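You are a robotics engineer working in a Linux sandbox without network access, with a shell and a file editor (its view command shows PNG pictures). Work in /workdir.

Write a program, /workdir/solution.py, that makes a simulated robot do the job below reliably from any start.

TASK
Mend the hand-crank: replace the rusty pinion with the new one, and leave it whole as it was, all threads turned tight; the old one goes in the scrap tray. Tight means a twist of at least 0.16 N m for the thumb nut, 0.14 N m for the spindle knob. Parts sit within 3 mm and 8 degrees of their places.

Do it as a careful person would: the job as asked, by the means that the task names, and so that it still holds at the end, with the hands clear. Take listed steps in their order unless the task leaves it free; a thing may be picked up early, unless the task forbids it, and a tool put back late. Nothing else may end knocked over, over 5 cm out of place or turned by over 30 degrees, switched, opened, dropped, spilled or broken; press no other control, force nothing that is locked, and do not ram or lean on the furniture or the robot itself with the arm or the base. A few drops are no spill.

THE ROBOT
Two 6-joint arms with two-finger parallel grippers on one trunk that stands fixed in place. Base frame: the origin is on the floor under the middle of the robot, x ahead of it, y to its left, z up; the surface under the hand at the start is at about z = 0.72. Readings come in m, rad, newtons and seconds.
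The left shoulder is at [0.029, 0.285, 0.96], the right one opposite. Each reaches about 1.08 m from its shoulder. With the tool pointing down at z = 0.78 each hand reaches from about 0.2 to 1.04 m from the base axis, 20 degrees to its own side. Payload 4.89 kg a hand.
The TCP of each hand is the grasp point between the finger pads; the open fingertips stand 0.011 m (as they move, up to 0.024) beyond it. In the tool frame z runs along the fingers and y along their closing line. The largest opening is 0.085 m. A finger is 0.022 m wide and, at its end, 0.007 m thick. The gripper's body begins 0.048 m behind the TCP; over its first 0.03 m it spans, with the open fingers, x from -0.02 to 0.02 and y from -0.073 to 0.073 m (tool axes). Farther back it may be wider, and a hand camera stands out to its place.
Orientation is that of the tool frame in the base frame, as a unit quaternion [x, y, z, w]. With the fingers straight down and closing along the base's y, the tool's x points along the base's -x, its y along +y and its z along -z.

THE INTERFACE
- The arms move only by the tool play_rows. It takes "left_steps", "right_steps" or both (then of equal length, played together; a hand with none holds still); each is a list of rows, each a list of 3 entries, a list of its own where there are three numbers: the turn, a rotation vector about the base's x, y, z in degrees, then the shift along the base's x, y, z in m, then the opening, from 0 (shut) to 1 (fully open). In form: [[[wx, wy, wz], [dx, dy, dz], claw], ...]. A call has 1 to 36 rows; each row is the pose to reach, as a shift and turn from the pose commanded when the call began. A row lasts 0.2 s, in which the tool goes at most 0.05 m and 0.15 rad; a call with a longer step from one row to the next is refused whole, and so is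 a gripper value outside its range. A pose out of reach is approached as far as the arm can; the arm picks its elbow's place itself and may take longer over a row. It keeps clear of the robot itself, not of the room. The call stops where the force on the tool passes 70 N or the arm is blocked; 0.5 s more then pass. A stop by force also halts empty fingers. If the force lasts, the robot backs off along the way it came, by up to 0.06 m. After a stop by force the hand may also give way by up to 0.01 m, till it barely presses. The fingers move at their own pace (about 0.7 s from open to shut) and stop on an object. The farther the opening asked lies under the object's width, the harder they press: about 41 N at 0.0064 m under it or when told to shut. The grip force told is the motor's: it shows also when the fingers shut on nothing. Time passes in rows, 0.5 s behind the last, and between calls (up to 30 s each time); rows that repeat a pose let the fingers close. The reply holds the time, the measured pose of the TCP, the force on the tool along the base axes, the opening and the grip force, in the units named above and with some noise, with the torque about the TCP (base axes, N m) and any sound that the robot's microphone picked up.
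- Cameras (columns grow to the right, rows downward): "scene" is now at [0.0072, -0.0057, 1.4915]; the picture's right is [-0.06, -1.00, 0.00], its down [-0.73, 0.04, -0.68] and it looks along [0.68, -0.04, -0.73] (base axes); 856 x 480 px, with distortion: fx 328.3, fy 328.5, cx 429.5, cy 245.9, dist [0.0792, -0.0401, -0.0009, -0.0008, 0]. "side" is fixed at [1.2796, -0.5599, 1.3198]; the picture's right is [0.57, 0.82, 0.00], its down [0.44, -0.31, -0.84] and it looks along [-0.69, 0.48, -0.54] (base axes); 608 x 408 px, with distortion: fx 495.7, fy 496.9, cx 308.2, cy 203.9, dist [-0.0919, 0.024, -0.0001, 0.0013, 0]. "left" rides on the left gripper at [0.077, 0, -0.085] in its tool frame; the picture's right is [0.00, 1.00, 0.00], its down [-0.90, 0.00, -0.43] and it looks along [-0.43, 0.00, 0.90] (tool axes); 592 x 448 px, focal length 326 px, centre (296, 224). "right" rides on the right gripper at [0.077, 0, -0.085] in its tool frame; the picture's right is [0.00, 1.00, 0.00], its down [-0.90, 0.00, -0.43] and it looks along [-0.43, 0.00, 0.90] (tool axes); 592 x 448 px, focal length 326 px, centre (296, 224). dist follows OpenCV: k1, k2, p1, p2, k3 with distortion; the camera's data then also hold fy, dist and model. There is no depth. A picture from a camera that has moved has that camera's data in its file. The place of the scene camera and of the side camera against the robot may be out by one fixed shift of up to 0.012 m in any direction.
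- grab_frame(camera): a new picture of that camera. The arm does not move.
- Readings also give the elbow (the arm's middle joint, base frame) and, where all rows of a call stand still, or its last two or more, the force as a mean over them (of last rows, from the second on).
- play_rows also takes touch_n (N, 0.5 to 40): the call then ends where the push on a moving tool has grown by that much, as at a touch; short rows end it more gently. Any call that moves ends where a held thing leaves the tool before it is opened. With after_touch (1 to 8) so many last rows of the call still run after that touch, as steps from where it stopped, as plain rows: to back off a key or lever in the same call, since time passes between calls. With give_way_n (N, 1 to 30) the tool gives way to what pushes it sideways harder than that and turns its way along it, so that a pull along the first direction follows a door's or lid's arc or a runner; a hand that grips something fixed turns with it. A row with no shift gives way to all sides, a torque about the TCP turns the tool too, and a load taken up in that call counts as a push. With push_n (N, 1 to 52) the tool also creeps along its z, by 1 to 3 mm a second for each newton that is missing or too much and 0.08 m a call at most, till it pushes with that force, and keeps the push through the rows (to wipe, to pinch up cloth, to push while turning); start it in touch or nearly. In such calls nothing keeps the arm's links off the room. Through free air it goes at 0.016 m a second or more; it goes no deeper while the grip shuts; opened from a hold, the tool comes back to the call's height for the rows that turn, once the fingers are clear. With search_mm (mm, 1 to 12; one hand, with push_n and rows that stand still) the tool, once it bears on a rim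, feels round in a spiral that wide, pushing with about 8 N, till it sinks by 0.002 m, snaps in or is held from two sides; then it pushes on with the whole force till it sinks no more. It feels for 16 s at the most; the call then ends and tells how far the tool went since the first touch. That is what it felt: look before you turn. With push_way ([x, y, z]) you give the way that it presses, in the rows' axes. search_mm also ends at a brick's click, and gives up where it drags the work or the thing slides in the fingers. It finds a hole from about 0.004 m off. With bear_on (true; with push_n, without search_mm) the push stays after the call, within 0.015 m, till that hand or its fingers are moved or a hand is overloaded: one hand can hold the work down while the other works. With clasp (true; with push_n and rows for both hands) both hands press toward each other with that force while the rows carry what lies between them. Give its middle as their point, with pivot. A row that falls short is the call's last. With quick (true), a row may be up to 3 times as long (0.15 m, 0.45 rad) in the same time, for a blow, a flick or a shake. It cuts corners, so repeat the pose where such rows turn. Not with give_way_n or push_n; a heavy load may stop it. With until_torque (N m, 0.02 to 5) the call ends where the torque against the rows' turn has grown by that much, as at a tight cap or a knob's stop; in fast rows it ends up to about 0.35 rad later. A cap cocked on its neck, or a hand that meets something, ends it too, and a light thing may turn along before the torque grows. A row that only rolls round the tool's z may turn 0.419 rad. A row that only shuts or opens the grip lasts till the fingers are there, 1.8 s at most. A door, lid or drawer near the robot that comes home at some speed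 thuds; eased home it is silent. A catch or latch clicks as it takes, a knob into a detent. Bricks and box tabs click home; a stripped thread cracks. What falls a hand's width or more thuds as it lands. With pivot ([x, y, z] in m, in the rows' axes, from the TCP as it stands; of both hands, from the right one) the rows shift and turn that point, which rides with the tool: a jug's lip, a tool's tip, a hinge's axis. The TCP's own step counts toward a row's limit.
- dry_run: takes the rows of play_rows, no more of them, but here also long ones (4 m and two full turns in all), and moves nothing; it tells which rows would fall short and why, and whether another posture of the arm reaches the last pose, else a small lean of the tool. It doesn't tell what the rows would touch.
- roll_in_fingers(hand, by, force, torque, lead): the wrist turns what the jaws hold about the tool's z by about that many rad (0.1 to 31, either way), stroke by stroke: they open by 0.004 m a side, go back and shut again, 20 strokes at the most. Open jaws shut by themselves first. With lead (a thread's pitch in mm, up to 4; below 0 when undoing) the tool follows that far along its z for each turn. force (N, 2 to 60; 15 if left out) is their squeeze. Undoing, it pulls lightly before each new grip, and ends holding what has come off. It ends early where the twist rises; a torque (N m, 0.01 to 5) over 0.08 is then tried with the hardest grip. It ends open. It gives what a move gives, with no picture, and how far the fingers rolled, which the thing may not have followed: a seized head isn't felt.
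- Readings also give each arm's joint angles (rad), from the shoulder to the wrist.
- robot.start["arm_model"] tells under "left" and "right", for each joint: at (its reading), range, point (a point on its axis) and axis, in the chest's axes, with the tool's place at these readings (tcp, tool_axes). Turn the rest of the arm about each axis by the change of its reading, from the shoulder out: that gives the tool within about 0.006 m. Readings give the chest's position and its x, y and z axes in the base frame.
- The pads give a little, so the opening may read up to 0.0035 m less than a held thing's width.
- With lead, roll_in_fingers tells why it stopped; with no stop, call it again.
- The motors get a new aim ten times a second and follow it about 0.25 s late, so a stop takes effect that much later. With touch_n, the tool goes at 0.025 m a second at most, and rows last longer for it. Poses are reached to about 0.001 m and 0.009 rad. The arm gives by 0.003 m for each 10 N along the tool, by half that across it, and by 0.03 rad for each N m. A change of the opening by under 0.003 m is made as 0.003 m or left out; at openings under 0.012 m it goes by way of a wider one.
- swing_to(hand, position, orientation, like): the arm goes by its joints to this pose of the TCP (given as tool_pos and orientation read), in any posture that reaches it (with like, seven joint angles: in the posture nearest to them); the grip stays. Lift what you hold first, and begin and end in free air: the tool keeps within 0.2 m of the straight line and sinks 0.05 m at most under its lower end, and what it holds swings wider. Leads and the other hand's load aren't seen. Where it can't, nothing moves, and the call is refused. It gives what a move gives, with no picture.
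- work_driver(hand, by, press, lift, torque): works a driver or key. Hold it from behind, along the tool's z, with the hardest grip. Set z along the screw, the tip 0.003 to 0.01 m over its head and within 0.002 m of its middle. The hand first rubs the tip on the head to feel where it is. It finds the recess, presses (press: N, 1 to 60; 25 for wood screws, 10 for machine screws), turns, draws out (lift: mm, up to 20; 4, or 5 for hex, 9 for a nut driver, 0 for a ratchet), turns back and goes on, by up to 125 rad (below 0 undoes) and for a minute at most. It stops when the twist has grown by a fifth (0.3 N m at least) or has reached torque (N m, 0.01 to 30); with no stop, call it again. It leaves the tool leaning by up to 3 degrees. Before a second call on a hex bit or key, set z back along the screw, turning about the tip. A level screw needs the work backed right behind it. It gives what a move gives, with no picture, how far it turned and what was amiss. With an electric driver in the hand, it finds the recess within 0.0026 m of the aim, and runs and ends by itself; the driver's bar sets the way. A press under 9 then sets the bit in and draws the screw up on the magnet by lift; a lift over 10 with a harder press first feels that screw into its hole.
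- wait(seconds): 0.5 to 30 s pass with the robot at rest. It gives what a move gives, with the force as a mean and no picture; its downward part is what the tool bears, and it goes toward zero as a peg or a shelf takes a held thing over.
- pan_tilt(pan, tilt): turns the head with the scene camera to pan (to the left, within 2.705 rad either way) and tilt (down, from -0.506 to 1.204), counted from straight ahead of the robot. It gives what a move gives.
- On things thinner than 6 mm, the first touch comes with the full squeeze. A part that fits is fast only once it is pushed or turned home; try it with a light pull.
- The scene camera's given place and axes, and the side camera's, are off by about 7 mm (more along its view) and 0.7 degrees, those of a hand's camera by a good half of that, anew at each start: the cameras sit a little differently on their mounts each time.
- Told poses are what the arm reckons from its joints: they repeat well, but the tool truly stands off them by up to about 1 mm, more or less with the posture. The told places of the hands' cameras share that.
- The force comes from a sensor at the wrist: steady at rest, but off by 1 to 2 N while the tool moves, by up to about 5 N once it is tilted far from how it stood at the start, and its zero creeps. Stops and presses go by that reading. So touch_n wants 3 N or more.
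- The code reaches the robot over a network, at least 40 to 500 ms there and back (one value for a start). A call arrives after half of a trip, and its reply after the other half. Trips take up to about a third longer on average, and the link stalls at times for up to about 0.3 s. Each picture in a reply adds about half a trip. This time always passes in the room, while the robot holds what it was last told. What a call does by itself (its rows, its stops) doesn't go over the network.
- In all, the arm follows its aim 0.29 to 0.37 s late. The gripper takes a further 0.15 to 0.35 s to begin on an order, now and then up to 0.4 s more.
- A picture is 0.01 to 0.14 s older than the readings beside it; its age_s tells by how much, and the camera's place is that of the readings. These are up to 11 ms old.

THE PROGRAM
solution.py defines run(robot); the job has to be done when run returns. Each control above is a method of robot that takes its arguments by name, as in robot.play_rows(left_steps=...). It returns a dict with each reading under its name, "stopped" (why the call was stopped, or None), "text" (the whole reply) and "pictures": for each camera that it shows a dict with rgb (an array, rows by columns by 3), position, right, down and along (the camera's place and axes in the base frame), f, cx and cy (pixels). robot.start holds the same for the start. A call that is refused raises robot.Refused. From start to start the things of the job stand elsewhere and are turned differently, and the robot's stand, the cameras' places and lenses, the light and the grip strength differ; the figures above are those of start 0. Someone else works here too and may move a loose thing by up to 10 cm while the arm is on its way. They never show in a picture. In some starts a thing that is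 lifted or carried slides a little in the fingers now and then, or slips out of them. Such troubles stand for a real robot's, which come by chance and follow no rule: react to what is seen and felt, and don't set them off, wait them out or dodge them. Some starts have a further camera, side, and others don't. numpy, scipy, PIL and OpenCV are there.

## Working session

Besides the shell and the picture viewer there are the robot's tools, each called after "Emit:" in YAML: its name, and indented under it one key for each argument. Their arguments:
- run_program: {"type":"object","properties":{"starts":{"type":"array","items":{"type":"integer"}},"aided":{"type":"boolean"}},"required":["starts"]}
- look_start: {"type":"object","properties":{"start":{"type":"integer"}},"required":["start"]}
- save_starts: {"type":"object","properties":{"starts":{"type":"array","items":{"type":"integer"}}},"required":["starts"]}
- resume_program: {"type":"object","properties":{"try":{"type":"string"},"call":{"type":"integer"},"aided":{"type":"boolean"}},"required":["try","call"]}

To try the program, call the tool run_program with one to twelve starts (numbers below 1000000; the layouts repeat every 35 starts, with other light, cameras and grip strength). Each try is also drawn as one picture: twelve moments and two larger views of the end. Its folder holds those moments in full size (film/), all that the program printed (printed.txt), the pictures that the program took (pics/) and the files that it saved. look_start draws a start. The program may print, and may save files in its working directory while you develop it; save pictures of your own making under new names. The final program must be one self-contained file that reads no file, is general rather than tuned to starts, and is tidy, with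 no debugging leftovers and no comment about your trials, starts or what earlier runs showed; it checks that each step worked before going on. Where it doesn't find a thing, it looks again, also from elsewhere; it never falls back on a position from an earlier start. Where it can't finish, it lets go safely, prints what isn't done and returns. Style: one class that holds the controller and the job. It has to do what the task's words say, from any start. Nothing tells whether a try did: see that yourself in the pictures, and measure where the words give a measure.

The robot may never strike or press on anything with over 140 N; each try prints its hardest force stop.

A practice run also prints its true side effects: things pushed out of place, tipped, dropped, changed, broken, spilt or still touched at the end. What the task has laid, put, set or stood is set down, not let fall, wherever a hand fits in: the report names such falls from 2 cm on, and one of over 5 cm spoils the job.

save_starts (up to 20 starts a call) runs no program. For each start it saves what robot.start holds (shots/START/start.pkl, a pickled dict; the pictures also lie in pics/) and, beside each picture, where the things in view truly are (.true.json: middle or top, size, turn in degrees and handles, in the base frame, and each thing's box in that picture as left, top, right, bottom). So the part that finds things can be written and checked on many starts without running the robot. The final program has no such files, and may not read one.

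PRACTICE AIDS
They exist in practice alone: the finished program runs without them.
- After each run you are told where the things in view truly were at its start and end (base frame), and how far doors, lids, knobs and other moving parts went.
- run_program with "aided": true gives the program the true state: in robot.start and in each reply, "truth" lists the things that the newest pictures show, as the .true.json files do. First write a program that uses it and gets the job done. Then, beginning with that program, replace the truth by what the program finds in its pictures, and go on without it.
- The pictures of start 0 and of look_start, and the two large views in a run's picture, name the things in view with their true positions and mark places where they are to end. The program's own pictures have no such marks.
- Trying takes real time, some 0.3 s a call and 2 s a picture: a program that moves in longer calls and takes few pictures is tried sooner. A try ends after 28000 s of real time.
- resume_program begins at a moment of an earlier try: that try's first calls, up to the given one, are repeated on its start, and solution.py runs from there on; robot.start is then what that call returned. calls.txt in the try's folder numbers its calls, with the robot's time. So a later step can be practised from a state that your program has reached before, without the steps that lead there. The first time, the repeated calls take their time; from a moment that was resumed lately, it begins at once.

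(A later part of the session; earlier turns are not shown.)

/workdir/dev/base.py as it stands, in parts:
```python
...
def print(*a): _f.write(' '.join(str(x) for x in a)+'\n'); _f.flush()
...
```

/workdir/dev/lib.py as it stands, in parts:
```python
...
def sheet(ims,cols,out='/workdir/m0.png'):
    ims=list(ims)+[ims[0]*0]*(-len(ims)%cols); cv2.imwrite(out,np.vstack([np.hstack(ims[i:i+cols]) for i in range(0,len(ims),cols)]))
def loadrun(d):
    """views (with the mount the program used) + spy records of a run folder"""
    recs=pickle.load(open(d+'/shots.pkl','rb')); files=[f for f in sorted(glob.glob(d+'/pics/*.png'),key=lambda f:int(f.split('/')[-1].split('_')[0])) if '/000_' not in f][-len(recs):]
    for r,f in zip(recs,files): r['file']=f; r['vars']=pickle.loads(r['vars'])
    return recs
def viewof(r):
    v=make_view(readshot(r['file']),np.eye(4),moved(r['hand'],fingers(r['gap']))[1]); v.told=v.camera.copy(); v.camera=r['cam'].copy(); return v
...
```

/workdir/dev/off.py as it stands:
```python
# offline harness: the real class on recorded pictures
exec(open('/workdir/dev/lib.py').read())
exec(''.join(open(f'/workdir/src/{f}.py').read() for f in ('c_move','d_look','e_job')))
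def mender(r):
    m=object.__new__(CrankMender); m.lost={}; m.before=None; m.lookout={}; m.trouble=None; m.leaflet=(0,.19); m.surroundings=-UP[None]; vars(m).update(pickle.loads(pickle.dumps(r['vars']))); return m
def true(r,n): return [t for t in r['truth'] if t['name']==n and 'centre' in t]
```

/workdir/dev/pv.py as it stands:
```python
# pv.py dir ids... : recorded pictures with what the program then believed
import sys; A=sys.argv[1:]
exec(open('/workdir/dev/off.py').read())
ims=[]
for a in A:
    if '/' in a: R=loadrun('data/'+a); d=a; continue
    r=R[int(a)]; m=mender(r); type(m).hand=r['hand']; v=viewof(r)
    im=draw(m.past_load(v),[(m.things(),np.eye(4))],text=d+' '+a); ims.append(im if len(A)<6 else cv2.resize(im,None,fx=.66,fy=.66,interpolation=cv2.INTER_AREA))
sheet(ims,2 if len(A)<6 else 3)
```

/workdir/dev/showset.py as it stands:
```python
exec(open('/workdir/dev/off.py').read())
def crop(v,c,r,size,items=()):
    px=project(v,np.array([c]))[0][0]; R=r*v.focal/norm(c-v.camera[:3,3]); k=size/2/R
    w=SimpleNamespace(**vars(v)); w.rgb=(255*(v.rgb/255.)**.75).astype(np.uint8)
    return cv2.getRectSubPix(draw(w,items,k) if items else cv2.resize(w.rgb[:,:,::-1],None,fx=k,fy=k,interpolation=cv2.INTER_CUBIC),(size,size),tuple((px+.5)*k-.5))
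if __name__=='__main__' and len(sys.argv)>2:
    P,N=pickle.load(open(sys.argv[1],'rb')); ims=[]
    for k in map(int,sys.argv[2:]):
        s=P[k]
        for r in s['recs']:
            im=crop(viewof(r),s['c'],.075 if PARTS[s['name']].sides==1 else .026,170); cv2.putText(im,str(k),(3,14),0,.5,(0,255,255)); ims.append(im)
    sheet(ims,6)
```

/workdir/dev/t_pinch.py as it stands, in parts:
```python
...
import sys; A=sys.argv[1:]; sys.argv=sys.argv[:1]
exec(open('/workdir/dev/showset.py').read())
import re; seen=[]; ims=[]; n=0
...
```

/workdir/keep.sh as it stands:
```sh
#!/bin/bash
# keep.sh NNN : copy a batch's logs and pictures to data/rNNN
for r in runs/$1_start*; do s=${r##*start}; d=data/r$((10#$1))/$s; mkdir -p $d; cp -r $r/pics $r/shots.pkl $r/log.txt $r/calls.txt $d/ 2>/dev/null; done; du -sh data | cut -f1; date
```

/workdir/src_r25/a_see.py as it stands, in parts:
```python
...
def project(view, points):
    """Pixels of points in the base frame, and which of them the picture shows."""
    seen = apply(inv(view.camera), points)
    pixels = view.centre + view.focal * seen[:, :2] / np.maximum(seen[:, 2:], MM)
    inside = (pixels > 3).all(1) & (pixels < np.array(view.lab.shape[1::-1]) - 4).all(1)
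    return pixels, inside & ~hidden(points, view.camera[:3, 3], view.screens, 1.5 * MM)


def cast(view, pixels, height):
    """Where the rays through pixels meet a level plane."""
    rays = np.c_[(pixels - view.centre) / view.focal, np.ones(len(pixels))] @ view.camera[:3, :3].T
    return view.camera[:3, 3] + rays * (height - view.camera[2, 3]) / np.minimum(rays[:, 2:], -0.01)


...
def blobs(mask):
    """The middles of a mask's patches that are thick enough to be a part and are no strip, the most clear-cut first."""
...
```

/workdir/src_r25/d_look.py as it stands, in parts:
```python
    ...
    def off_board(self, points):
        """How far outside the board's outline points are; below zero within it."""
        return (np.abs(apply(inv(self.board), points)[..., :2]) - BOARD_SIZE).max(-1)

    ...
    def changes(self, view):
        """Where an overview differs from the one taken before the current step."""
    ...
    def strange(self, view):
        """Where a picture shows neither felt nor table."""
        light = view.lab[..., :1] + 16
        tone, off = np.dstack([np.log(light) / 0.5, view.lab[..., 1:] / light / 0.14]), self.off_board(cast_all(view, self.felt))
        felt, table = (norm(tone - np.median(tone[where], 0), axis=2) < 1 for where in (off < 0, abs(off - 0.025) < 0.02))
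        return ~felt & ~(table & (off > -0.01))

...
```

```bash
cd /workdir && ./keep.sh 025; for s in 36 63 70 85; do echo == $s; grep -n "TROUBLE\|LOST" data/r25/$s/log.txt | grep -i "nut" | head -14 | cut -c1-170; done
```

```text
3.5G
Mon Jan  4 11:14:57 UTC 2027
== 36
178:TROUBLE the rear nut x
183:   PIC 30 overview LOST rear nut [0.692, -0.027, 0.733] tilt0; LOST rear nut [0.746, -0.135, 0.778] tilt0
188:   PIC 31 look_round LOST rear nut [0.692, -0.027, 0.733] tilt0; LOST rear nut [0.746, -0.135, 0.778] tilt0
192:   PIC 32 look_round LOST rear nut [0.692, -0.027, 0.733] tilt0; LOST rear nut [0.746, -0.135, 0.778] tilt0
196:   PIC 33 look_round LOST rear nut [0.692, -0.027, 0.733] tilt0; LOST rear nut [0.746, -0.135, 0.778] tilt0
436:TROUBLE the front nut x
441:   PIC 69 overview new pinion[ 0.6  0.3 -2.1] dy-1 tilt0; LOST front nut [0.692, -0.027, 0.733] tilt0; LOST front nut [0.646, 0.003, 0.733] tilt0
446:   PIC 70 look_round new pinion[ 0.6  0.  -2.1] dy-1 tilt0; LOST front nut [0.692, -0.027, 0.733] tilt0; LOST front nut [0.646, 0.003, 0.733] tilt0
448:   PIC 71 look_round new pinion[ 0.6  0.  -2.1] dy-1 tilt0; LOST front nut [0.692, -0.027, 0.733] tilt0; LOST front nut [0.646, 0.003, 0.733] tilt0
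450:   PIC 72 look_round new pinion[ 0.6  0.  -2.1] dy-1 tilt0; LOST front nut [0.692, -0.027, 0.733] tilt0; LOST front nut [0.646, 0.003, 0.733] tilt0
458:   PIC 73 look_round new pinion[ 0.6  0.  -2.1] dy-1 tilt0; LOST front nut [0.692, -0.027, 0.733] tilt0; LOST front nut [0.646, 0.003, 0.733] tilt0
460:   PIC 74 look_round new pinion[ 0.6  0.  -2.1] dy-1 tilt0; LOST front nut [0.692, -0.027, 0.733] tilt0; LOST front nut [0.646, 0.003, 0.733] tilt0
464:   PIC 75 look_round new pinion[ 0.6  0.  -2.1] dy-1 tilt0; LOST front nut [0.692, -0.027, 0.733] tilt0; LOST front nut [0.646, 0.003, 0.733] tilt0
472:   PIC 76 look_round new pinion[ 0.6  0.  -2.1] dy-1 tilt0; LOST front nut [0.692, -0.027, 0.733] tilt0; LOST front nut [0.646, 0.003, 0.733] tilt0
== 63
558:TROUBLE the front nut has slipped out of the fingers
563:   PIC 86 overview knob[-0.3  1.9 -0.1] dy0 tilt0; LOST front nut [0.677, -0.193, 0.733] tilt0; LOST front nut [0.866, -0.119, 0.744] tilt180
568:   PIC 87 look_round knob[-0.3  1.9 -0.1] dy0 tilt0; LOST front nut [0.677, -0.193, 0.733] tilt0; LOST front nut [0.866, -0.119, 0.744] tilt180
570:   PIC 88 look_round knob[-0.3  1.9 -0.1] dy0 tilt0; LOST front nut [0.677, -0.193, 0.733] tilt0; LOST front nut [0.866, -0.119, 0.744] tilt180
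572:   PIC 89 look_round knob[-0.3  1.9 -0.1] dy0 tilt0; LOST front nut [0.677, -0.193, 0.733] tilt0; LOST front nut [0.866, -0.119, 0.744] tilt180
665:TROUBLE the rear nut x
670:   PIC 101 overview knob[-0.3  1.9 -0.1] dy0 tilt0; front nut[-0.6  0.2  0.6] dy0 tilt180; LOST rear nut [0.675, -0.003, 0.733] tilt0; LOST rear nut [0.855, -0.075, 0
674:   PIC 102 look_round knob[-0.3  1.9 -0.1] dy0 tilt0; front nut[-0.7  0.5  0.6] dy0 tilt180; LOST rear nut [0.675, -0.003, 0.733] tilt0; LOST rear nut [0.855, -0.075,
676:   PIC 103 look_round knob[-0.3  1.9 -0.1] dy0 tilt0; front nut[-0.7  0.5  0.6] dy0 tilt180; LOST rear nut [0.675, -0.003, 0.733] tilt0; LOST rear nut [0.855, -0.075,
678:   PIC 104 look_round knob[-0.3  1.9 -0.1] dy0 tilt0; front nut[-0.7  0.5  0.6] dy0 tilt180; LOST rear nut [0.675, -0.003, 0.733] tilt0; LOST rear nut [0.855, -0.075,
685:   PIC 105 look_round knob[-0.3  1.9 -0.1] dy0 tilt0; front nut[-0.7  0.5  0.6] dy0 tilt180; LOST rear nut [0.675, -0.003, 0.733] tilt0; LOST rear nut [0.855, -0.075,
687:   PIC 106 look_round knob[-0.3  1.9 -0.1] dy0 tilt0; front nut[-0.7  0.5  0.6] dy0 tilt180; LOST rear nut [0.675, -0.003, 0.733] tilt0; LOST rear nut [0.855, -0.075,
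689:   PIC 107 look_round knob[-0.3  1.9 -0.1] dy0 tilt0; front nut[-0.7  0.5  0.6] dy0 tilt180; LOST rear nut [0.675, -0.003, 0.733] tilt0; LOST rear nut [0.855, -0.075,
696:   PIC 108 look_round knob[-0.3  1.9 -0.1] dy0 tilt0; front nut[-0.7  0.5  0.6] dy0 tilt180; LOST rear nut [0.675, -0.003, 0.733] tilt0; LOST rear nut [0.855, -0.075,
== 70
185:TROUBLE the rear nut x
190:   PIC 30 overview LOST rear nut [0.74, -0.148, 0.749] tilt85; LOST rear nut [0.769, -0.062, 0.778] tilt0
195:   PIC 31 look_round LOST rear nut [0.74, -0.148, 0.749] tilt85; LOST rear nut [0.769, -0.062, 0.778] tilt0
199:   PIC 32 look_round LOST rear nut [0.74, -0.148, 0.749] tilt85; LOST rear nut [0.769, -0.062, 0.778] tilt0
203:   PIC 33 look_round LOST rear nut [0.74, -0.148, 0.749] tilt85; LOST rear nut [0.769, -0.062, 0.778] tilt0
== 85
200:TROUBLE the front nut x
205:   PIC 32 overview LOST front nut [0.725, 0.03, 0.733] tilt0; LOST front nut [0.92, 0.124, 0.738] tilt90
210:   PIC 33 look_round LOST front nut [0.725, 0.03, 0.733] tilt0; LOST front nut [0.92, 0.124, 0.738] tilt90
214:   PIC 34 look_round LOST front nut [0.725, 0.03, 0.733] tilt0; LOST front nut [0.92, 0.124, 0.738] tilt90
218:   PIC 35 look_round LOST front nut [0.725, 0.03, 0.733] tilt0; LOST front nut [0.92, 0.124, 0.738] tilt90
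239:TROUBLE the front nut has slipped out of the fingers
244:   PIC 37 overview LOST front nut [0.725, 0.03, 0.733] tilt0; LOST front nut [0.847, -0.003, 0.738] tilt90
249:   PIC 38 look_round LOST front nut [0.725, 0.03, 0.733] tilt0; LOST front nut [0.847, -0.003, 0.738] tilt90
253:   PIC 39 look_round LOST front nut [0.725, 0.03, 0.733] tilt0; LOST front nut [0.847, -0.003, 0.738] tilt90
257:   PIC 40 look_round LOST front nut [0.725, 0.03, 0.733] tilt0; LOST front nut [0.847, -0.003, 0.738] tilt90
283:TROUBLE the front nut may not be standing yet
288:   PIC 42 overview LOST front nut [0.725, 0.03, 0.733] tilt0; LOST front nut [0.774, 0.009, 0.733] tilt0
293:   PIC 43 look_round LOST front nut [0.725, 0.03, 0.733] tilt0; LOST front nut [0.774, 0.009, 0.733] tilt0
295:   PIC 44 look_round LOST front nut [0.725, 0.03, 0.733] tilt0; LOST front nut [0.774, 0.009, 0.733] tilt0
```

```bash
cd /workdir && sed -n '415,490p' data/r25/36/log.txt | cut -c1-150 | grep -v "PIC 7"; python3 dev/pv.py r25/36 66 69
```

```text
STEP put_on front nut
  t1255 w2708 travel<_slippy (692.0 -135.4 835.0 y0.1 t0.3) F[-0.6, 0.1, 1.0] g85.2/0 
  t1259 w2710 travel<_slippy (675.5 -170.8 1058.1 y88.1 t0.2) F[-0.2, -0.3, 1.3] g85.2/0 
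   PIC 66 overview new pinion[ 1.  -0.3 -2.1] dy-1 tilt0
    locate spot plate (675.6 -135.8 727.5 y-0.2 t0.0) q=0.77 d  0.8s
    locate spot plate (675.6 -135.8 727.5 y-0.2 t0.0) q=0.77 d (0.4 -0.7 0.0 y0.1 t0.0) 0.1s
  t1264 w2716 travel<_slippy (598.8 -29.4 834.6 y43.5 t0.5) F[-0.8, -0.8, 1.8] g85.2/0 
  t1265 w2717 travel<_slippy (598.8 -29.0 799.2 y43.6 t0.1) F[0.1, -0.5, 1.4] g85.2/0 
   PIC 67 follow_loose new pinion[ 0.6  0.3 -2.1] dy-1 tilt0
    locate follow_loose NUT (599.2 -29.2 727.5 y88.3 t0.0) q=0.86 d (-0.0 -0.3 0.0 y-0.0 t0.0) 0.0s
  t1269 w2720 set_gap<reach_for (599.2 -28.9 798.9 y43.6 t0.1) F[-0.4, -0.7, 1.0] g35.6/0 
  t1270 w2722 reach_for<pick_up (599.1 -29.0 783.7 y43.1 t0.1) F[-0.1, -0.1, 2.0] g35.6/0 
  t1273 w2724 feel<reach_for (599.2 -29.1 753.6 y43.1 t0.1) F[-0.3, -0.2, 1.6] g35.6/0 
  t1276 w2726 settle<reach_for (599.2 -29.1 753.7 y43.1 t0.1) F[0.1, -0.4, 1.2] g35.6/0 
  t1277 w2730 set_gap<hold (599.2 -29.1 753.7 y43.1 t0.1) F[0.0, -0.5, 1.5] g24.1/37 
   PIC 68 pick_up new pinion[ 0.6  0.3 -2.1] dy-1 tilt0; front nut[-0.2  0.2 -0.5] dy0 tilt0
    locate measure_hold  (599.0 -29.3 727.5 y43.1 t0.1) q=0.76 d (-0.2 0.0 -0.0 y0.0 t0.0) 0.0s
  t1281 w2740 rise<pick_up (598.9 -29.0 774.1 y43.1 t0.1) F[-0.7, -0.2, 0.7] g24.1/37 
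  t1282 w2742 travel<_slippy (598.7 -29.2 811.0 y43.1 t0.1) F[-0.4, -0.8, 0.2] g24.1/37 
  t1284 w2745 travel<_slippy (650.1 -66.4 849.3 y43.1 t0.1) F[-0.1, -0.5, 0.9] g24.1/37 
  t1286 w2748 _slippy<insert (662.8 -75.8 850.0 y43.1 t0.1) F[-0.2, 0.0, 1.7] g28.9/0 
TROUBLE the front nut x
  t1289 w2751 set_gap<release (662.7 -75.9 850.1 y43.1 t0.1) F[-0.2, -0.2, 1.5] g40.8/0 
  t1291 w2753 release<let_go (663.0 -75.9 895.1 y43.1 t0.1) F[0.1, -0.4, 1.2] g40.8/0 
  t1293 w2754 set_gap<release (663.0 -75.8 895.0 y43.1 t0.1) F[-0.1, -0.5, 0.8] g85.2/0 
  t1295 w2756 travel<_slippy (676.2 -171.2 1057.7 y88.1 t0.4) F[-0.3, -0.3, 1.1] g85.2/0 
   PIC 69 overview new pinion[ 0.6  0.3 -2.1] dy-1 tilt0; LOST front nut [0.692, -0.027, 0.733] tilt0; LOST front nut [0.646, 0.003, 0.733] tilt0
    locate spot plate (675.6 -135.5 727.5 y-0.2 t0.0) q=0.76 d  0.7s
    locate spot plate (675.6 -135.5 727.5 y-0.2 t0.0) q=0.76 d (0.0 0.3 0.0 y-0.0 t0.0) 0.1s
  t1301 w2763 travel<_slippy (374.9 -240.9 835.0 y106.7 t0.5) F[-0.1, 0.0, 1.6] g85.2/0 
  t1302 w2764 travel<_slippy (376.0 -240.9 792.0 y107.2 t0.4) F[0.0, -0.1, 1.6] g85.2/0 
  t1308 w2769 travel<_slippy (384.1 -246.4 792.1 y6.4 t0.2) F[-0.7, -0.2, 1.6] g85.2/0 
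  t1313 w2774 travel<_slippy (377.3 -254.4 831.6 y-93.5 t0.1) F[-0.2, -0.4, 1.1] g85.2/0 
    locate inspect NUT (375.3 -241.3 714.7 y12.9 t4.0) q=0.22 0.1s
    locate inspect NUT (376.5 -241.3 728.3 y38.5 t169.9) q=0.15 0.1s
    locate inspect NUT (361.8 -241.2 728.7 y6.7 t96.3) q=0.30 1.0s
    locate inspect NUT (375.1 -254.5 721.5 y-3.0 t68.2) q=0.24 0.9s
  t1322 w2784 travel<_slippy (531.6 -87.7 805.4 y62.1 t0.3) F[-0.3, -0.6, 1.1] g85.2/0 
  t1325 w2787 travel<_slippy (592.9 -21.4 794.6 y124.6 t0.0) F[-0.4, -0.7, 0.8] g85.2/0 
  t1326 w2788 travel<_slippy (593.9 -22.7 791.6 y124.7 t0.3) F[-0.4, -0.4, 1.3] g85.2/0 
  t1331 w2793 travel<_slippy (604.4 -24.2 791.7 y24.5 t0.3) F[-0.6, -0.2, 1.2] g85.2/0 
  t1334 w2796 travel<_slippy (604.3 -24.3 794.9 y24.7 t0.3) F[0.1, -0.6, 1.2] g85.2/0 
  t1338 w2799 travel<_slippy (599.7 -32.9 796.0 y-75.5 t0.7) F[0.2, -0.9, 2.0] g85.2/0 
  t1339 w2800 travel<_slippy (599.2 -33.8 792.6 y-75.3 t0.1) F[0.0, -0.3, 0.9] g85.2/0 
    locate inspect NUT (603.5 -37.5 732.9 y-3.8 t15.5) q=0.04 0.1s
    locate inspect NUT (607.3 -42.9 748.2 y170.1 t161.6) q=0.04 0.1s
    locate inspect NUT (612.3 -33.5 738.2 y90.8 t84.4) q=0.05 1.0s
    locate inspect NUT (605.5 -37.7 740.7 y-9.4 t59.0) q=0.05 0.8s
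  t1344 w2807 travel<_slippy (598.9 -33.9 834.0 y-75.3 t0.2) F[0.4, -0.1, 1.4] g85.2/0 
  t1349 w2811 travel<_slippy (720.1 -113.0 843.5 y80.9 t0.2) F[-0.5, 0.2, 1.8] g85.2/0 
  t1351 w2813 travel<_slippy (744.6 -129.5 844.6 y112.0 t0.2) F[-0.2, -0.1, 1.1] g85.2/0 
  t1356 w2820 travel<_slippy (753.6 -134.6 844.2 y11.9 t0.2) F[0.1, -0.1, 1.0] g85.2/0 
  t1362 w2825 travel<_slippy (746.0 -142.2 844.6 y-88.2 t0.2) F[-0.3, -0.5, 1.1] g85.2/0 
    locate inspect NUT (748.4 -125.8 788.5 y-3.3 t21.8) q=0.13 0.1s
    locate inspect NUT (745.5 -134.7 780.1 y-59.6 t152.7) q=0.13 0.1s
    locate inspect NUT (734.2 -138.3 794.6 y-91.3 t109.3) q=0.21 1.0s
    locate inspect NUT (732.5 -122.9 787.8 y1.5 t66.4) q=0.18 1.0s
  t1371 w2837 travel<_slippy (679.1 -86.8 836.7 y70.9 t0.0) F[-0.1, -0.1, 1.0] g85.2/0 
  t1373 w2839 travel<_slippy (659.1 -69.7 834.8 y118.5 t0.0) F[-0.1, -0.4, 1.2] g85.2/0 
  t1374 w2841 travel<_slippy (659.5 -69.7 805.7 y118.3 t0.1) F[-0.6, -0.4, 1.4] g85.2/0 
  t1377 w2845 travel<_slippy (659.1 -69.9 833.9 y118.3 t0.0) F[-0.2, -0.2, 0.8] g85.2/0 
  t1380 w2850 travel<_slippy (669.0 -73.6 833.5 y18.8 t0.1) F[-0.2, -0.6, 1.2] g85.2/0 
  t1381 w2851 travel<_slippy (669.1 -73.6 806.5 y18.9 t0.0) F[-0.7, 0.1, 1.4] g85.2/0 
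   PIC 80 look_round new pinion[ 0.6  0.  -2.1] dy-1 tilt0; LOST front nut [0.692, -0.027, 0.733] tilt0; LOST front nut [0.646, 0.003, 0.733] tilt0
  t1384 w2855 travel<_slippy (668.7 -73.8 834.5 y18.9 t0.0) F[0.0, -0.2, 0.7] g85.2/0 
  t1388 w2859 travel<_slippy (663.7 -83.0 835.1 y-81.9 t0.2) F[-0.1, 0.4, 1.1] g85.2/0 
```

View /workdir/m0.png

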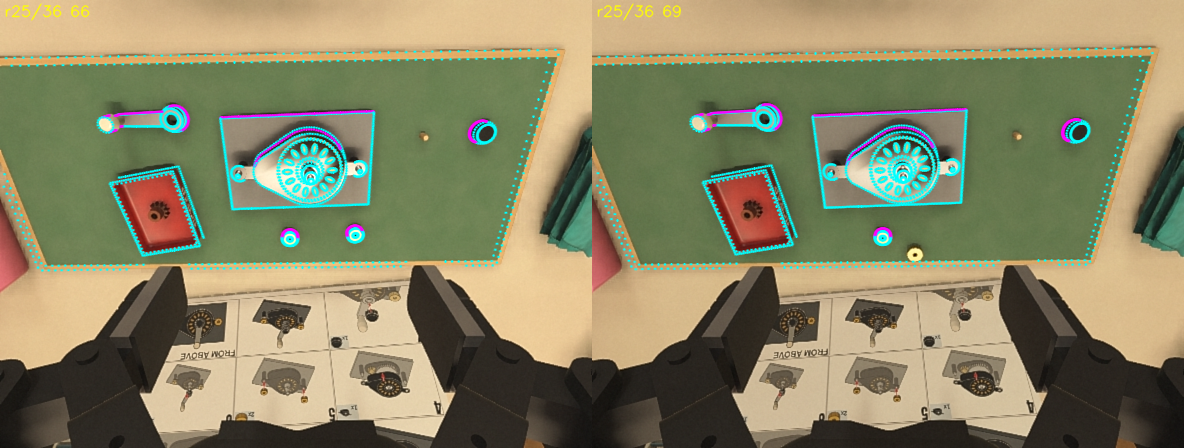

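```bash
cd /workdir && cat dev/t_clue.py; cat > /tmp/a.py <<'E'
import sys; sys.argv=sys.argv[:1]
exec(open('/workdir/dev/showset.py').read())
R=loadrun('data/r25/36'); m=mender(R[69]); m.before=viewof(R[66]); v=viewof(R[69])
for mask in (m.changes(v),m.strange(v)):
    for p in blobs(mask):
        c=cast(v,p[None],m.felt-.002)[0]; print(p,np.round(c,3),'off %.3f'%m.off_board(c),'sur %.3f'%norm((m.surroundings-c)[:,:2],axis=1).min(), project(v,c[None])[1])
    print()
print(m.leaflet)
E
python3 /tmp/a.py | head -30
```

```text
import sys; A=sys.argv[1:]
exec(open('/workdir/dev/off.py').read())
ims=[]
for a in A:
    if '/' in a: R=loadrun('data/'+a); d=a; continue
    k,j=map(int,(a+':'+a).split(':')[:2]); m=mender(R[j]); v=viewof(R[k])
    L=m.clues(v,.018); im=v.rgb[:,:,::-1].copy(); st=m.strange(v)
    cs,_=cv2.findContours(st.astype(np.uint8),cv2.RETR_LIST,cv2.CHAIN_APPROX_NONE); cv2.drawContours(im,cs,-1,(0,0,255),1)
    for n,l in enumerate(L): c=tuple(project(v,l[:1])[0][0].astype(int)); cv2.circle(im,c,14,(255,255,0),1); cv2.putText(im,str(n),(c[0]+14,c[1]),0,.6,(255,255,0),2)
    ims.append(im)
sheet(ims,2)
[356. 233.] [ 0.596 -0.023  0.726] off -0.055 sur 0.039 [ True]
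[321. 250.] [0.648 0.003 0.726] off -0.027 sur 0.010 [ True]
[450. 392.] [0.404 0.328 0.726] off 0.290 sur 0.175 [False]

[155. 201.] [ 0.878 -0.085  0.726] off -0.109 sur 0.092 [ True]
[277. 159.] [ 0.704 -0.137  0.726] off -0.124 sur 0.149 [ True]
[484. 130.] [ 0.44  -0.163  0.726] off -0.065 sur 0.095 [ True]
[173. 117.] [ 0.83  -0.196  0.726] off -0.070 sur 0.203 [ True]
[289. 236.] [ 0.694 -0.022  0.726] off -0.051 sur 0.034 [ True]
[320. 157.] [ 0.647 -0.138  0.726] off -0.122 sur 0.151 [ True]
[111. 122.] [ 0.909 -0.193  0.726] off -0.075 sur 0.196 [ True]
[323. 255.] [0.645 0.012 0.726] off -0.018 sur 0.006 [ True]
[372. 314.] [0.564 0.13  0.726] off 0.097 sur 0.010 [ True]
[567. 219.] [ 0.296 -0.033  0.726] off 0.082 sur 0.011 [ True]
[211. 317.] [0.833 0.125 0.726] off 0.101 sur 0.002 [ True]
[339. 341.] [0.618 0.188 0.726] off 0.157 sur 0.014 [ True]
[559.  52.] [ 0.372 -0.248  0.726] off 0.000 sur 0.030 [ True]
[184. 377.] [0.906 0.267 0.726] off 0.244 sur 0.101 [False]
[294. 158.] [ 0.681 -0.138  0.726] off -0.123 sur 0.150 [ True]
[285. 315.] [0.709 0.126 0.726] off 0.098 sur 0.007 [ True]
[155. 315.] [0.926 0.117 0.726] off 0.095 sur 0.008 [False]
[274. 377.] [0.738 0.273 0.726] off 0.246 sur 0.103 [ True]
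[379. 381.] [0.542 0.292 0.726] off 0.259 sur 0.115 [ True]
[503. 398.] [0.299 0.349 0.726] off 0.309 sur 0.254 [False]
[ 92. 398.] [1.097 0.318 0.726] off 0.301 sur 0.209 [False]
[290. 373.] [0.708 0.264 0.726] off 0.236 sur 0.093 [ True]

[-0.01021155  0.14109192]
```

```bash
cd /workdir && sed -n '545,650p' data/r25/63/log.txt | cut -c1-190 | grep -v "travel\|set_gap<re\|spot"; python3 - <<'E'
import sys; sys.argv=sys.argv[:1]
exec(open('/workdir/dev/showset.py').read())
R=loadrun('data/r25/63'); ims=[]
for k in (87,88,89): ims.append(crop(viewof(R[k]),np.array([0.866,-0.119,0.744]),.03,290))
for k in range(90,97):
    m=mender(R[k])
    if R[k]['by'] in('follow_loose','pick_up'): ims.append(crop(viewof(R[k]),np.array(min(true(R[k],'thumb nut'),key=lambda t:norm(t['centre']-R[k]['hand'][:3,3]))['centre']),.03,290))
sheet(ims,3)
E
```

```text
  t1558 w3143 feel<reach_for (615.8 -196.5 752.6 y8.9 t0.2) F[0.5, -1.4, -0.2] g35.2/0 
  t1562 w3146 settle<reach_for (615.8 -196.5 752.7 y8.4 t0.2) F[0.7, -1.0, -0.1] g35.2/0 
  t1563 w3150 set_gap<hold (615.8 -196.5 752.8 y8.4 t0.2) F[0.9, -1.1, -0.3] g24.0/31 
   PIC 84 pick_up knob[-0.3  1.9 -0.1] dy0 tilt0; front nut[-0.2 -0.4  0.4] dy0 tilt0
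    locate measure_hold  (616.3 -196.9 726.6 y8.4 t0.2) q=0.83 d (0.1 -0.3 -0.0 y-0.0 t0.0) 0.0s
  t1567 w3166 rise<pick_up (615.9 -196.8 772.7 y8.4 t0.2) F[1.7, -0.5, -0.5] g24.0/30 
   PIC 85 insert knob[-0.3  1.9 -0.1] dy0 tilt0; front nut[-0.9 -0.2 -7.1] dy0 tilt0
    locate measure_hold  (857.2 -75.5 810.1 y1.8 t0.2) q=0.24 d (1.3 -0.8 0.0 y0.0 t0.0) 0.0s
    locate follow_crank  (787.2 -95.9 726.6 y17.2 t0.0) q=0.85 d (-0.4 0.4 0.0 y0.0 t0.0) 0.1s
  t1578 w3184 feel<work_home (855.3 -74.4 836.4 y1.8 t0.2) F[1.0, -0.5, 0.3] g0.0/24 stopped in row 1 (right hand): the held thing left the tool; the commanded pose is now the measured one
TROUBLE the front nut has slipped out of the fingers
  t1582 w3188 release<let_go (855.1 -74.5 881.7 y1.8 t0.2) F[1.0, -1.0, -1.1] g12.1/0 
   PIC 86 overview knob[-0.3  1.9 -0.1] dy0 tilt0; LOST front nut [0.677, -0.193, 0.733] tilt0; LOST front nut [0.866, -0.119, 0.744] tilt180
   PIC 87 look_round knob[-0.3  1.9 -0.1] dy0 tilt0; LOST front nut [0.677, -0.193, 0.733] tilt0; LOST front nut [0.866, -0.119, 0.744] tilt180
   PIC 88 look_round knob[-0.3  1.9 -0.1] dy0 tilt0; LOST front nut [0.677, -0.193, 0.733] tilt0; LOST front nut [0.866, -0.119, 0.744] tilt180
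   PIC 89 look_round knob[-0.3  1.9 -0.1] dy0 tilt0; LOST front nut [0.677, -0.193, 0.733] tilt0; LOST front nut [0.866, -0.119, 0.744] tilt180
    locate inspect NUT (865.8 -119.2 735.1 y-2.4 t1.0) q=0.86 0.1s
    locate inspect NUT (866.0 -119.1 749.8 y-55.1 t179.8) q=0.82 0.1s
    locate inspect NUT (876.1 -117.0 742.4 y-153.6 t91.3) q=0.51 1.0s
    locate inspect NUT (865.8 -119.2 735.0 y2.9 t0.9) q=0.86 0.8s
   PIC 90 overview knob[-0.3  1.9 -0.1] dy0 tilt0; front nut[0.1 0.2 2.9] dy0 tilt180
   PIC 91 overview knob[-0.3  1.9 -0.1] dy0 tilt0; front nut[0.1 0.2 2.9] dy0 tilt180
  t1634 w3256 reach_for<retrieve (866.6 -118.3 791.2 y-47.6 t0.9) F[1.1, -0.5, 0.6] g34.8/0 
  t1637 w3258 feel<reach_for (867.0 -119.4 761.4 y-47.6 t0.9) F[0.4, -0.7, 0.2] g34.8/0 
  t1640 w3263 settle<reach_for (865.9 -119.4 761.1 y-47.6 t0.9) F[0.4, -0.3, 0.1] g34.8/0 
  t1642 w3268 set_gap<hold (866.1 -119.3 761.8 y-47.5 t0.8) F[1.6, -0.2, 2.4] g23.5/31 
  t1644 w3275 draw_out<retrieve (865.4 -119.4 781.2 y-47.5 t0.9) F[1.5, -1.1, 0.0] g23.5/31 
  t1647 w3280 draw_out<retrieve (866.5 -119.3 821.9 y-47.5 t0.9) F[0.2, -0.2, 0.3] g23.5/31 
  t1660 w3302 feel<set_down (642.7 -38.1 751.4 y-6.3 t0.5) F[1.3, -0.8, 0.8] g23.5/31 stopped in row 19 (right hand): the force on the tool changed by as much as was asked; the commanded pos
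  t1664 w3310 release<set_down (642.4 -38.1 796.3 y-6.3 t0.6) F[1.1, -0.8, -0.4] g35.6/0 
   PIC 92 follow_loose knob[-0.3  1.9 -0.1] dy0 tilt0; front nut[ 0.2 -1.2  0.4] dy0 tilt180
    locate follow_loose NUT (641.7 -38.2 726.6 y38.8 t0.0) q=0.87 d (-1.2 0.4 0.0 y0.0 t0.0) 0.0s
   PIC 93 overview knob[-0.3  1.9 -0.1] dy0 tilt0; front nut[ 1.3 -0.8  0.4] dy0 tilt180
   PIC 94 follow_loose knob[-0.3  1.9 -0.1] dy0 tilt0; front nut[ 1.3 -0.8  0.4] dy0 tilt180
    locate follow_loose NUT (642.1 -39.1 726.6 y38.8 t0.0) q=0.81 d (-0.2 -1.0 0.0 y0.0 t0.0) 0.0s
  t1685 w3337 reach_for<pick_up (641.8 -39.4 782.4 y38.8 t0.3) F[0.5, -0.4, 0.6] g35.2/0 
  t1688 w3342 feel<reach_for (641.6 -39.1 752.1 y38.8 t0.3) F[0.6, -0.5, 0.0] g35.2/0 
  t1691 w3345 settle<reach_for (641.7 -39.1 752.3 y38.8 t0.3) F[0.4, -0.6, 0.1] g35.2/0 
  t1692 w3349 set_gap<hold (641.6 -39.1 752.3 y38.8 t0.3) F[0.5, -0.4, 0.1] g23.5/31 
   PIC 95 pick_up knob[-0.3  1.9 -0.1] dy0 tilt0; front nut[0.9 0.1 0.4] dy0 tilt180
    locate measure_hold  (642.1 -39.8 726.6 y38.8 t0.3) q=0.50 d (-0.5 -0.5 -0.0 y-0.0 t0.0) 0.0s
  t1696 w3365 rise<pick_up (641.5 -39.2 772.1 y38.8 t0.3) F[0.8, -0.5, 0.0] g23.5/30 
   PIC 96 insert knob[-0.3  1.9 -0.1] dy0 tilt0; front nut[1.1 1.1 0.5] dy0 tilt180
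    locate measure_hold  (856.4 -74.3 810.5 y17.1 t0.3) q=0.46 d (0.8 0.6 0.0 y0.0 t0.0) 0.0s
    locate follow_crank  (787.3 -95.7 726.6 y17.1 t0.0) q=0.87 d (-0.5 0.5 0.0 y-0.1 t0.0) 0.1s
  t1709 w3388 feel<work_home (854.7 -75.5 810.4 y17.1 t0.3) F[1.0, -1.0, 0.5] g23.5/31 
  t1712 w3393 settle<work_home (854.9 -74.3 809.2 y17.1 t0.3) F[1.0, -0.4, 0.3] g23.5/31 
  t1715 w3403 feel<work_home (853.5 -75.3 803.3 y17.0 t0.4) F[0.1, -0.9, -0.9] g23.5/31 
  t1779 w3614 roll<tighten (854.8 -74.6 801.7 y-132.5 t1.0) F[0.8, -1.4, 0.6] g35.2/0 fingers rolled: 18.326 / strokes: 7
  t1781 w3617 tighten<put_on (855.0 -74.3 800.5 y-132.5 t0.3) F[1.0, -0.6, 0.7] g35.2/0 
  t1843 w3824 roll<tighten (854.9 -75.2 797.3 y-132.2 t0.6) F[0.8, -0.6, 0.0] g34.3/0 fingers rolled: 15.708 / strokes: 6
  t1844 w3825 tighten<put_on (854.7 -74.8 798.1 y-132.2 t0.3) F[1.2, -1.3, 0.0] g34.3/0 
  t1879 w3939 roll<tighten (854.7 -74.4 798.0 y10.3 t0.8) F[0.7, -0.8, 0.4] g34.3/0 fingers rolled: 3.508 / strokes: 4 / stopped: the twist at the wrist rose to the torque asked for
  t1883 w3943 release<put_on (854.7 -73.9 843.1 y10.3 t0.8) F[0.3, -0.7, -1.1] g46.4/0 
   PIC 97 is_home knob[-0.3  1.9 -0.1] dy0 tilt0; front nut[ 0.9  0.3 -5.6] dy0 tilt180
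    locate follow_crank  (787.4 -95.9 726.6 y17.1 t0.0) q=0.85 d (0.2 -0.1 0.0 y-0.1 t0.0) 0.1s
  t1889 w3950 set_gap<is_home (854.7 -73.9 843.0 y10.3 t0.8) F[0.1, -1.0, -1.3] g0.0/18 
  t1897 w3961 feel<is_home (854.1 -74.7 807.7 y10.3 t0.3) F[1.2, -0.1, 0.8] g0.0/20 stopped in row 32 (right hand): the force on the tool changed by as much as was asked; the commanded pose 
  t1899 w3966 rise<is_home (854.3 -74.3 852.8 y10.3 t0.3) F[0.5, -0.1, -0.6] g0.0/17 
  t1901 w3968 set_gap<is_home (854.4 -74.3 852.6 y10.3 t0.3) F[0.6, -0.4, -0.8] g85.1/0 
STEP put_on rear nut
   PIC 98 overview knob[-0.3  1.9 -0.1] dy0 tilt0; front nut[-0.1  0.2  0.6] dy0 tilt180
```

View /workdir/m0.png

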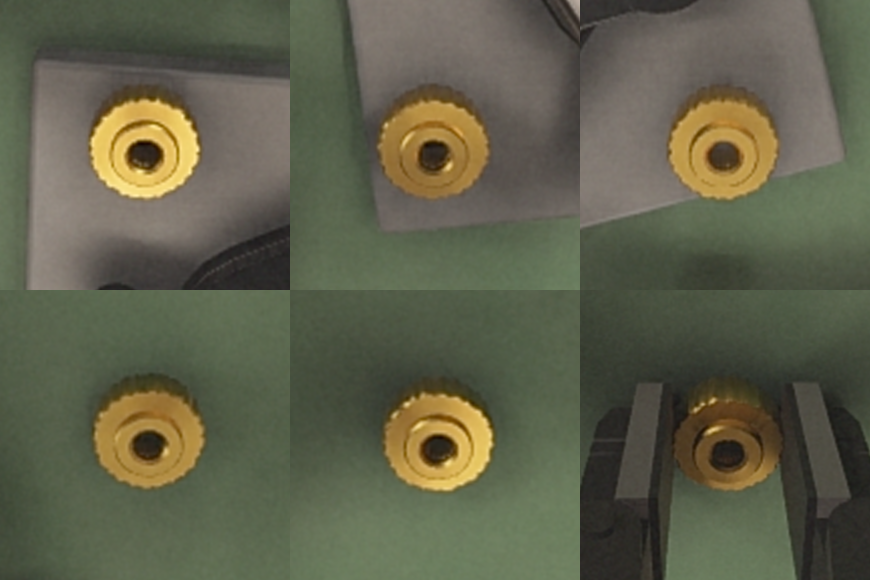

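```bash
cd /workdir && grep -n "LOST rear" data/r25/85/log.txt | cut -c1-170 | head -12;  grep -B12 "TROUBLE the rear nut has slipped" data/r25/85/log.txt | cut -c1-170;  grep -B8 "TROUBLE the rear nut has slipped" data/r25/83/log.txt | cut -c1-170; cat dev/qstat.py; python3 dev/qstat.py r25
```

```text
646:   PIC 95 overview new pinion[ 0.3  0.6 -2. ] dy0 tilt0; LOST rear nut [0.733, 0.13, 0.751] tilt122; LOST rear nut [0.865, 0.165, 0.778] tilt0
651:   PIC 96 look_round new pinion[ 0.1  0.3 -2. ] dy0 tilt0; LOST rear nut [0.733, 0.13, 0.751] tilt122; LOST rear nut [0.865, 0.165, 0.778] tilt0
655:   PIC 97 look_round new pinion[ 0.1  0.3 -2. ] dy0 tilt0; LOST rear nut [0.733, 0.13, 0.751] tilt122; LOST rear nut [0.865, 0.165, 0.778] tilt0
659:   PIC 98 look_round new pinion[ 0.1  0.3 -2. ] dy0 tilt0; LOST rear nut [0.733, 0.13, 0.751] tilt122; LOST rear nut [0.865, 0.165, 0.778] tilt0
668:   PIC 99 look_round new pinion[ 0.1  0.3 -2. ] dy0 tilt0; LOST rear nut [0.733, 0.13, 0.751] tilt122; LOST rear nut [0.865, 0.165, 0.778] tilt0
670:   PIC 100 look_round new pinion[ 0.1  0.3 -2. ] dy0 tilt0; LOST rear nut [0.733, 0.13, 0.751] tilt122; LOST rear nut [0.865, 0.165, 0.778] tilt0
672:   PIC 101 look_round new pinion[ 0.1  0.3 -2. ] dy0 tilt0; LOST rear nut [0.733, 0.13, 0.751] tilt122; LOST rear nut [0.865, 0.165, 0.778] tilt0
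680:   PIC 102 look_round new pinion[ 0.1  0.3 -2. ] dy0 tilt0; LOST rear nut [0.733, 0.13, 0.751] tilt122; LOST rear nut [0.865, 0.165, 0.778] tilt0
682:   PIC 103 look_round new pinion[ 0.1  0.3 -2. ] dy0 tilt0; LOST rear nut [0.733, 0.13, 0.751] tilt122; LOST rear nut [0.865, 0.165, 0.778] tilt0
684:   PIC 104 look_round new pinion[ 0.1  0.3 -2. ] dy0 tilt0; LOST rear nut [0.733, 0.13, 0.751] tilt122; LOST rear nut [0.865, 0.165, 0.778] tilt0
691:   PIC 105 look_round new pinion[ 0.1  0.3 -2. ] dy0 tilt0; LOST rear nut [0.733, 0.13, 0.751] tilt122; LOST rear nut [0.865, 0.165, 0.778] tilt0
693:   PIC 106 look_round new pinion[ 0.1  0.3 -2. ] dy0 tilt0; LOST rear nut [0.733, 0.13, 0.751] tilt122; LOST rear nut [0.865, 0.165, 0.778] tilt0
   PIC 93 follow_loose new pinion[ 0.3  0.6 -2. ] dy0 tilt0
    locate follow_loose NUT (724.9 29.5 727.0 y7.2 t0.0) q=0.90 d (0.1 -0.1 0.0 y0.0 t0.0) 0.0s
  t1936 w3968 set_gap<reach_for (725.1 29.7 798.4 y-37.9 t0.2) F[0.0, 0.6, -0.2] g34.8/0 
  t1938 w3969 reach_for<pick_up (725.1 29.7 783.4 y-37.9 t0.2) F[-0.2, 0.9, -0.3] g34.8/0 
  t1941 w3972 feel<reach_for (725.3 29.6 753.7 y-37.9 t0.2) F[-0.1, 0.8, -0.1] g34.8/0 
  t1944 w3974 settle<reach_for (725.5 29.7 752.7 y-37.9 t0.2) F[0.2, 1.1, -0.2] g34.8/0 
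  t1946 w3978 set_gap<hold (725.4 29.6 752.8 y-37.9 t0.2) F[-0.2, 1.0, 0.0] g23.5/34 
   PIC 94 pick_up new pinion[ 0.3  0.6 -2. ] dy0 tilt0; rear nut[ 0.1  0.5 -0. ] dy-0 tilt0
    locate measure_hold  (725.1 29.6 727.0 y-37.9 t0.2) q=0.78 d (0.1 0.2 0.0 y-0.0 t0.0) 0.0s
  t1949 w3991 rise<pick_up (725.4 29.5 772.5 y-37.9 t0.2) F[-0.2, 0.8, -0.8] g23.5/35 
  t1951 w3994 travel<_slippy (725.3 29.5 822.9 y-37.9 t0.2) F[-0.3, 0.8, -1.0] g23.5/35 
  t1953 w3999 travel<_slippy (725.7 138.0 835.4 y-10.0 t0.3) F[0.1, 0.6, -0.7] g0.0/28 stopped in row 8 (left hand): the held thing left the tool; the commanded pose is n
TROUBLE the rear nut has slipped out of the fingers
  t1492 w3298 reach_for<pick_up (820.7 59.5 784.4 y34.4 t0.2) F[0.2, 0.4, 0.1] g35.6/0 
  t1495 w3302 feel<reach_for (819.7 58.7 752.9 y34.4 t0.2) F[-0.3, 0.8, -0.1] g35.6/0 
  t1498 w3305 settle<reach_for (820.7 58.7 753.9 y34.4 t0.2) F[-0.2, 0.6, -0.2] g35.6/0 
  t1500 w3308 set_gap<hold (820.6 58.8 754.0 y34.4 t0.2) F[-0.2, 0.9, -0.2] g23.9/38 
   PIC 72 pick_up new pinion[ 0.3  1.9 -2.4] dy-0 tilt0; rear nut[-0.1 -0.4 -0.5] dy0 tilt1
    locate measure_hold  (820.3 58.8 727.5 y34.4 t0.2) q=0.69 d (-0.2 -0.6 -0.0 y-0.0 t0.0) 0.0s
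  t1503 w3321 rise<pick_up (820.7 58.8 773.8 y34.4 t0.2) F[0.0, 0.7, -0.8] g23.9/39 
  t1505 w3325 travel<_slippy (820.5 59.3 847.0 y34.4 t0.2) F[-0.2, 0.6, -0.5] g0.0/31 stopped in row 6 (right hand): the held thing left the tool; the commanded pose is n
TROUBLE the rear nut has slipped out of the fingers
import sys,glob,re,collections,numpy as np
D=collections.defaultdict(list)
for d in sys.argv[1:]:
  for f in glob.glob('/workdir/data/%s/*/log.txt'%d):
    step=''
    for l in open(f):
        if l.startswith('STEP'): step=' '.join(l.split()[2:])
        m=re.match(r'\s+locate (\w+) (.*?)\(.*q=([-\d.]+)',l)
        if m: D[(m[1],m[2].strip(),step.replace('rear ','').replace('front ',''))].append(float(m[3]))
for k in sorted(D):
    v=np.sort(D[k]); print(k,len(v),v[:4],'med %.2f max %.2f'%(np.median(v),v[-1]))
('calibrate', '', '') 84 [0.7  0.72 0.73 0.74] med 0.79 max 0.82
('calibrate', '', 'nut') 14 [0.74 0.75 0.78 0.78] med 0.81 max 0.86
('find_board', 'BOARD', '') 12 [0.86 0.87 0.89 0.89] med 0.91 max 0.92
('follow_crank', '', '') 1 [0.79] med 0.79 max 0.79
('follow_crank', '', 'cover') 54 [0.63 0.66 0.67 0.68] med 0.82 max 0.93
('follow_crank', '', 'crank arm') 28 [0.74 0.76 0.76 0.76] med 0.78 max 0.85
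('follow_crank', '', 'knob') 28 [0.73 0.73 0.73 0.74] med 0.80 max 0.83
('follow_crank', '', 'new pinion') 37 [0.65 0.66 0.66 0.66] med 0.70 max 0.77
('follow_crank', '', 'nut') 60 [0.66 0.68 0.71 0.72] med 0.84 max 0.90
('follow_crank', '', 'rusty pinion') 11 [0.61 0.63 0.65 0.65] med 0.65 max 0.70
('follow_loose', 'ARM', 'crank arm') 29 [0.02 0.65 0.67 0.71] med 0.83 max 0.90
('follow_loose', 'COVER', 'cover') 39 [0.06 0.84 0.85 0.86] med 0.88 max 0.91
('follow_loose', 'KNOB', 'knob') 19 [0.52 0.53 0.53 0.54] med 0.60 max 0.79
('follow_loose', 'NUT', 'nut') 45 [0.68 0.81 0.83 0.83] med 0.90 max 0.94
('follow_loose', 'PINION', 'new pinion') 16 [0.56 0.58 0.58 0.59] med 0.65 max 0.70
('follow_loose', 'PINION', 'rusty pinion') 2 [0.54 0.56] med 0.55 max 0.56
('follow_mounted', 'cover', 'cover') 11 [0.84 0.86 0.87 0.87] med 0.87 max 0.89
('follow_mounted', 'crank arm', 'crank arm') 20 [0.63 0.64 0.64 0.69] med 0.76 max 0.82
('follow_mounted', 'gear', 'cover') 21 [0.59 0.59 0.59 0.59] med 0.62 max 0.65
('follow_mounted', 'gear', 'new pinion') 15 [0.58 0.59 0.6  0.6 ] med 0.62 max 0.65
('follow_mounted', 'new pinion', 'new pinion') 11 [0.6  0.61 0.62 0.62] med 0.62 max 0.69
('inspect', 'ARM', 'crank arm') 175 [0.08 0.15 0.16 0.2 ] med 0.35 max 0.82
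('inspect', 'COVER', 'cover') 24 [0.19 0.27 0.39 0.39] med 0.70 max 0.89
('inspect', 'KNOB', 'knob') 36 [0.12 0.12 0.17 0.18] med 0.40 max 0.59
('inspect', 'NUT', 'nut') 552 [0. 0. 0. 0.] med 0.19 max 0.91
('inspect', 'PINION', '') 48 [0.09 0.12 0.16 0.16] med 0.39 max 0.68
('inspect', 'PINION', 'new pinion') 20 [0.08 0.1  0.12 0.12] med 0.32 max 0.67
('inspect', 'PINION', 'rusty pinion') 20 [0.07 0.07 0.08 0.08] med 0.17 max 0.57
('map_surroundings', 'LEAFLET', '') 36 [0.07 0.08 0.08 0.08] med 0.52 max 0.80
('measure_hold', '', 'cover') 32 [0.76 0.8  0.81 0.81] med 0.84 max 0.87
('measure_hold', '', 'crank arm') 22 [0.58 0.59 0.63 0.63] med 0.70 max 0.85
('measure_hold', '', 'knob') 17 [0.28 0.3  0.3  0.3 ] med 0.36 max 0.41
('measure_hold', '', 'new pinion') 27 [0.4  0.46 0.47 0.5 ] med 0.55 max 0.62
('measure_hold', '', 'nut') 44 [0.24 0.46 0.5  0.55] med 0.69 max 0.83
('measure_hold', '', 'rusty pinion') 2 [0.56 0.59] med 0.57 max 0.59
('scrap', 'TRAY', 'rusty pinion') 9 [0.74 0.75 0.75 0.76] med 0.78 max 0.82
('spot', 'TRAY', '') 48 [-0.08 -0.06 -0.02 -0.02] med 0.65 max 0.89
('spot', 'TRAY', 'rusty pinion') 54 [0.77 0.78 0.78 0.79] med 0.85 max 0.89
('spot', 'plate', '') 96 [-0.03 -0.03 -0.02  0.  ] med 0.72 max 0.78
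('spot', 'plate', 'cover') 126 [0.04 0.04 0.05 0.08] med 0.58 max 0.80
('spot', 'plate', 'crank arm') 176 [0.73 0.73 0.73 0.73] med 0.80 max 0.83
('spot', 'plate', 'knob') 68 [0.12 0.71 0.71 0.73] med 0.76 max 0.80
('spot', 'plate', 'new pinion') 52 [0.57 0.57 0.6  0.6 ] med 0.67 max 0.70
('spot', 'plate', 'nut') 328 [0.73 0.73 0.74 0.74] med 0.78 max 0.83
('spot', 'plate', 'rusty pinion') 42 [0.19 0.47 0.47 0.49] med 0.60 max 0.70
```

```bash
cd /workdir && grep -A14 "PIC 98 " data/r25/85/log.txt | grep "inspect" | cut -c1-120; grep "PIC 11[0-9] " data/r25/85/log.txt | cut -c1-150 | head -3;  grep -A8 "PIC 33 " data/r25/70/log.txt | cut -c1-150; python3 - <<'E'
import sys; sys.argv=sys.argv[:1]
exec(open('/workdir/dev/showset.py').read())
ims=[]
R=loadrun('data/r25/85')
for k in (96,97,98): ims.append(crop(viewof(R[k]),np.array([0.733, 0.13, 0.751]),.06,330))
R=loadrun('data/r25/70')
for k in (31,32,33): ims.append(crop(viewof(R[k]),np.array([0.74, -0.148, 0.749]),.06,330))
sheet(ims,3)
E
```

```text
    locate inspect NUT (733.1 124.1 739.0 y4.0 t17.4) q=0.31 0.1s
    locate inspect NUT (731.5 127.8 752.2 y-95.9 t159.9) q=0.29 0.1s
    locate inspect NUT (730.0 126.6 754.0 y52.6 t121.2) q=0.61 1.1s
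    locate inspect NUT (738.9 135.8 745.4 y2.4 t55.7) q=0.63 0.9s
    locate inspect NUT (716.0 21.5 725.6 y0.2 t13.6) q=0.01 0.1s
   PIC 110 overview 
   PIC 111 look_round 
   PIC 112 look_round 
   PIC 33 look_round LOST rear nut [0.74, -0.148, 0.749] tilt85; LOST rear nut [0.769, -0.062, 0.778] tilt0
    locate inspect NUT (738.6 -143.4 742.2 y2.4 t13.8) q=0.30 0.1s
    locate inspect NUT (741.5 -146.4 757.3 y-61.7 t164.0) q=0.30 0.1s
    locate inspect NUT (739.9 -153.0 749.3 y96.5 t85.1) q=0.71 1.0s
    locate inspect NUT (739.9 -148.7 739.9 y2.8 t25.8) q=0.31 0.9s
  t710 w1489 travel<_slippy (737.5 -155.9 834.9 y-88.5 t0.3) F[-0.1, 0.6, -0.9] g85.2/0 
  t715 w1494 travel<_slippy (710.9 -143.4 1036.4 y68.2 t0.1) F[0.2, 0.6, -0.6] g85.2/0 
  t717 w1496 travel<_slippy (707.9 -141.2 1058.6 y84.2 t0.1) F[0.1, 0.8, -1.1] g85.2/0 
   PIC 34 overview 
```

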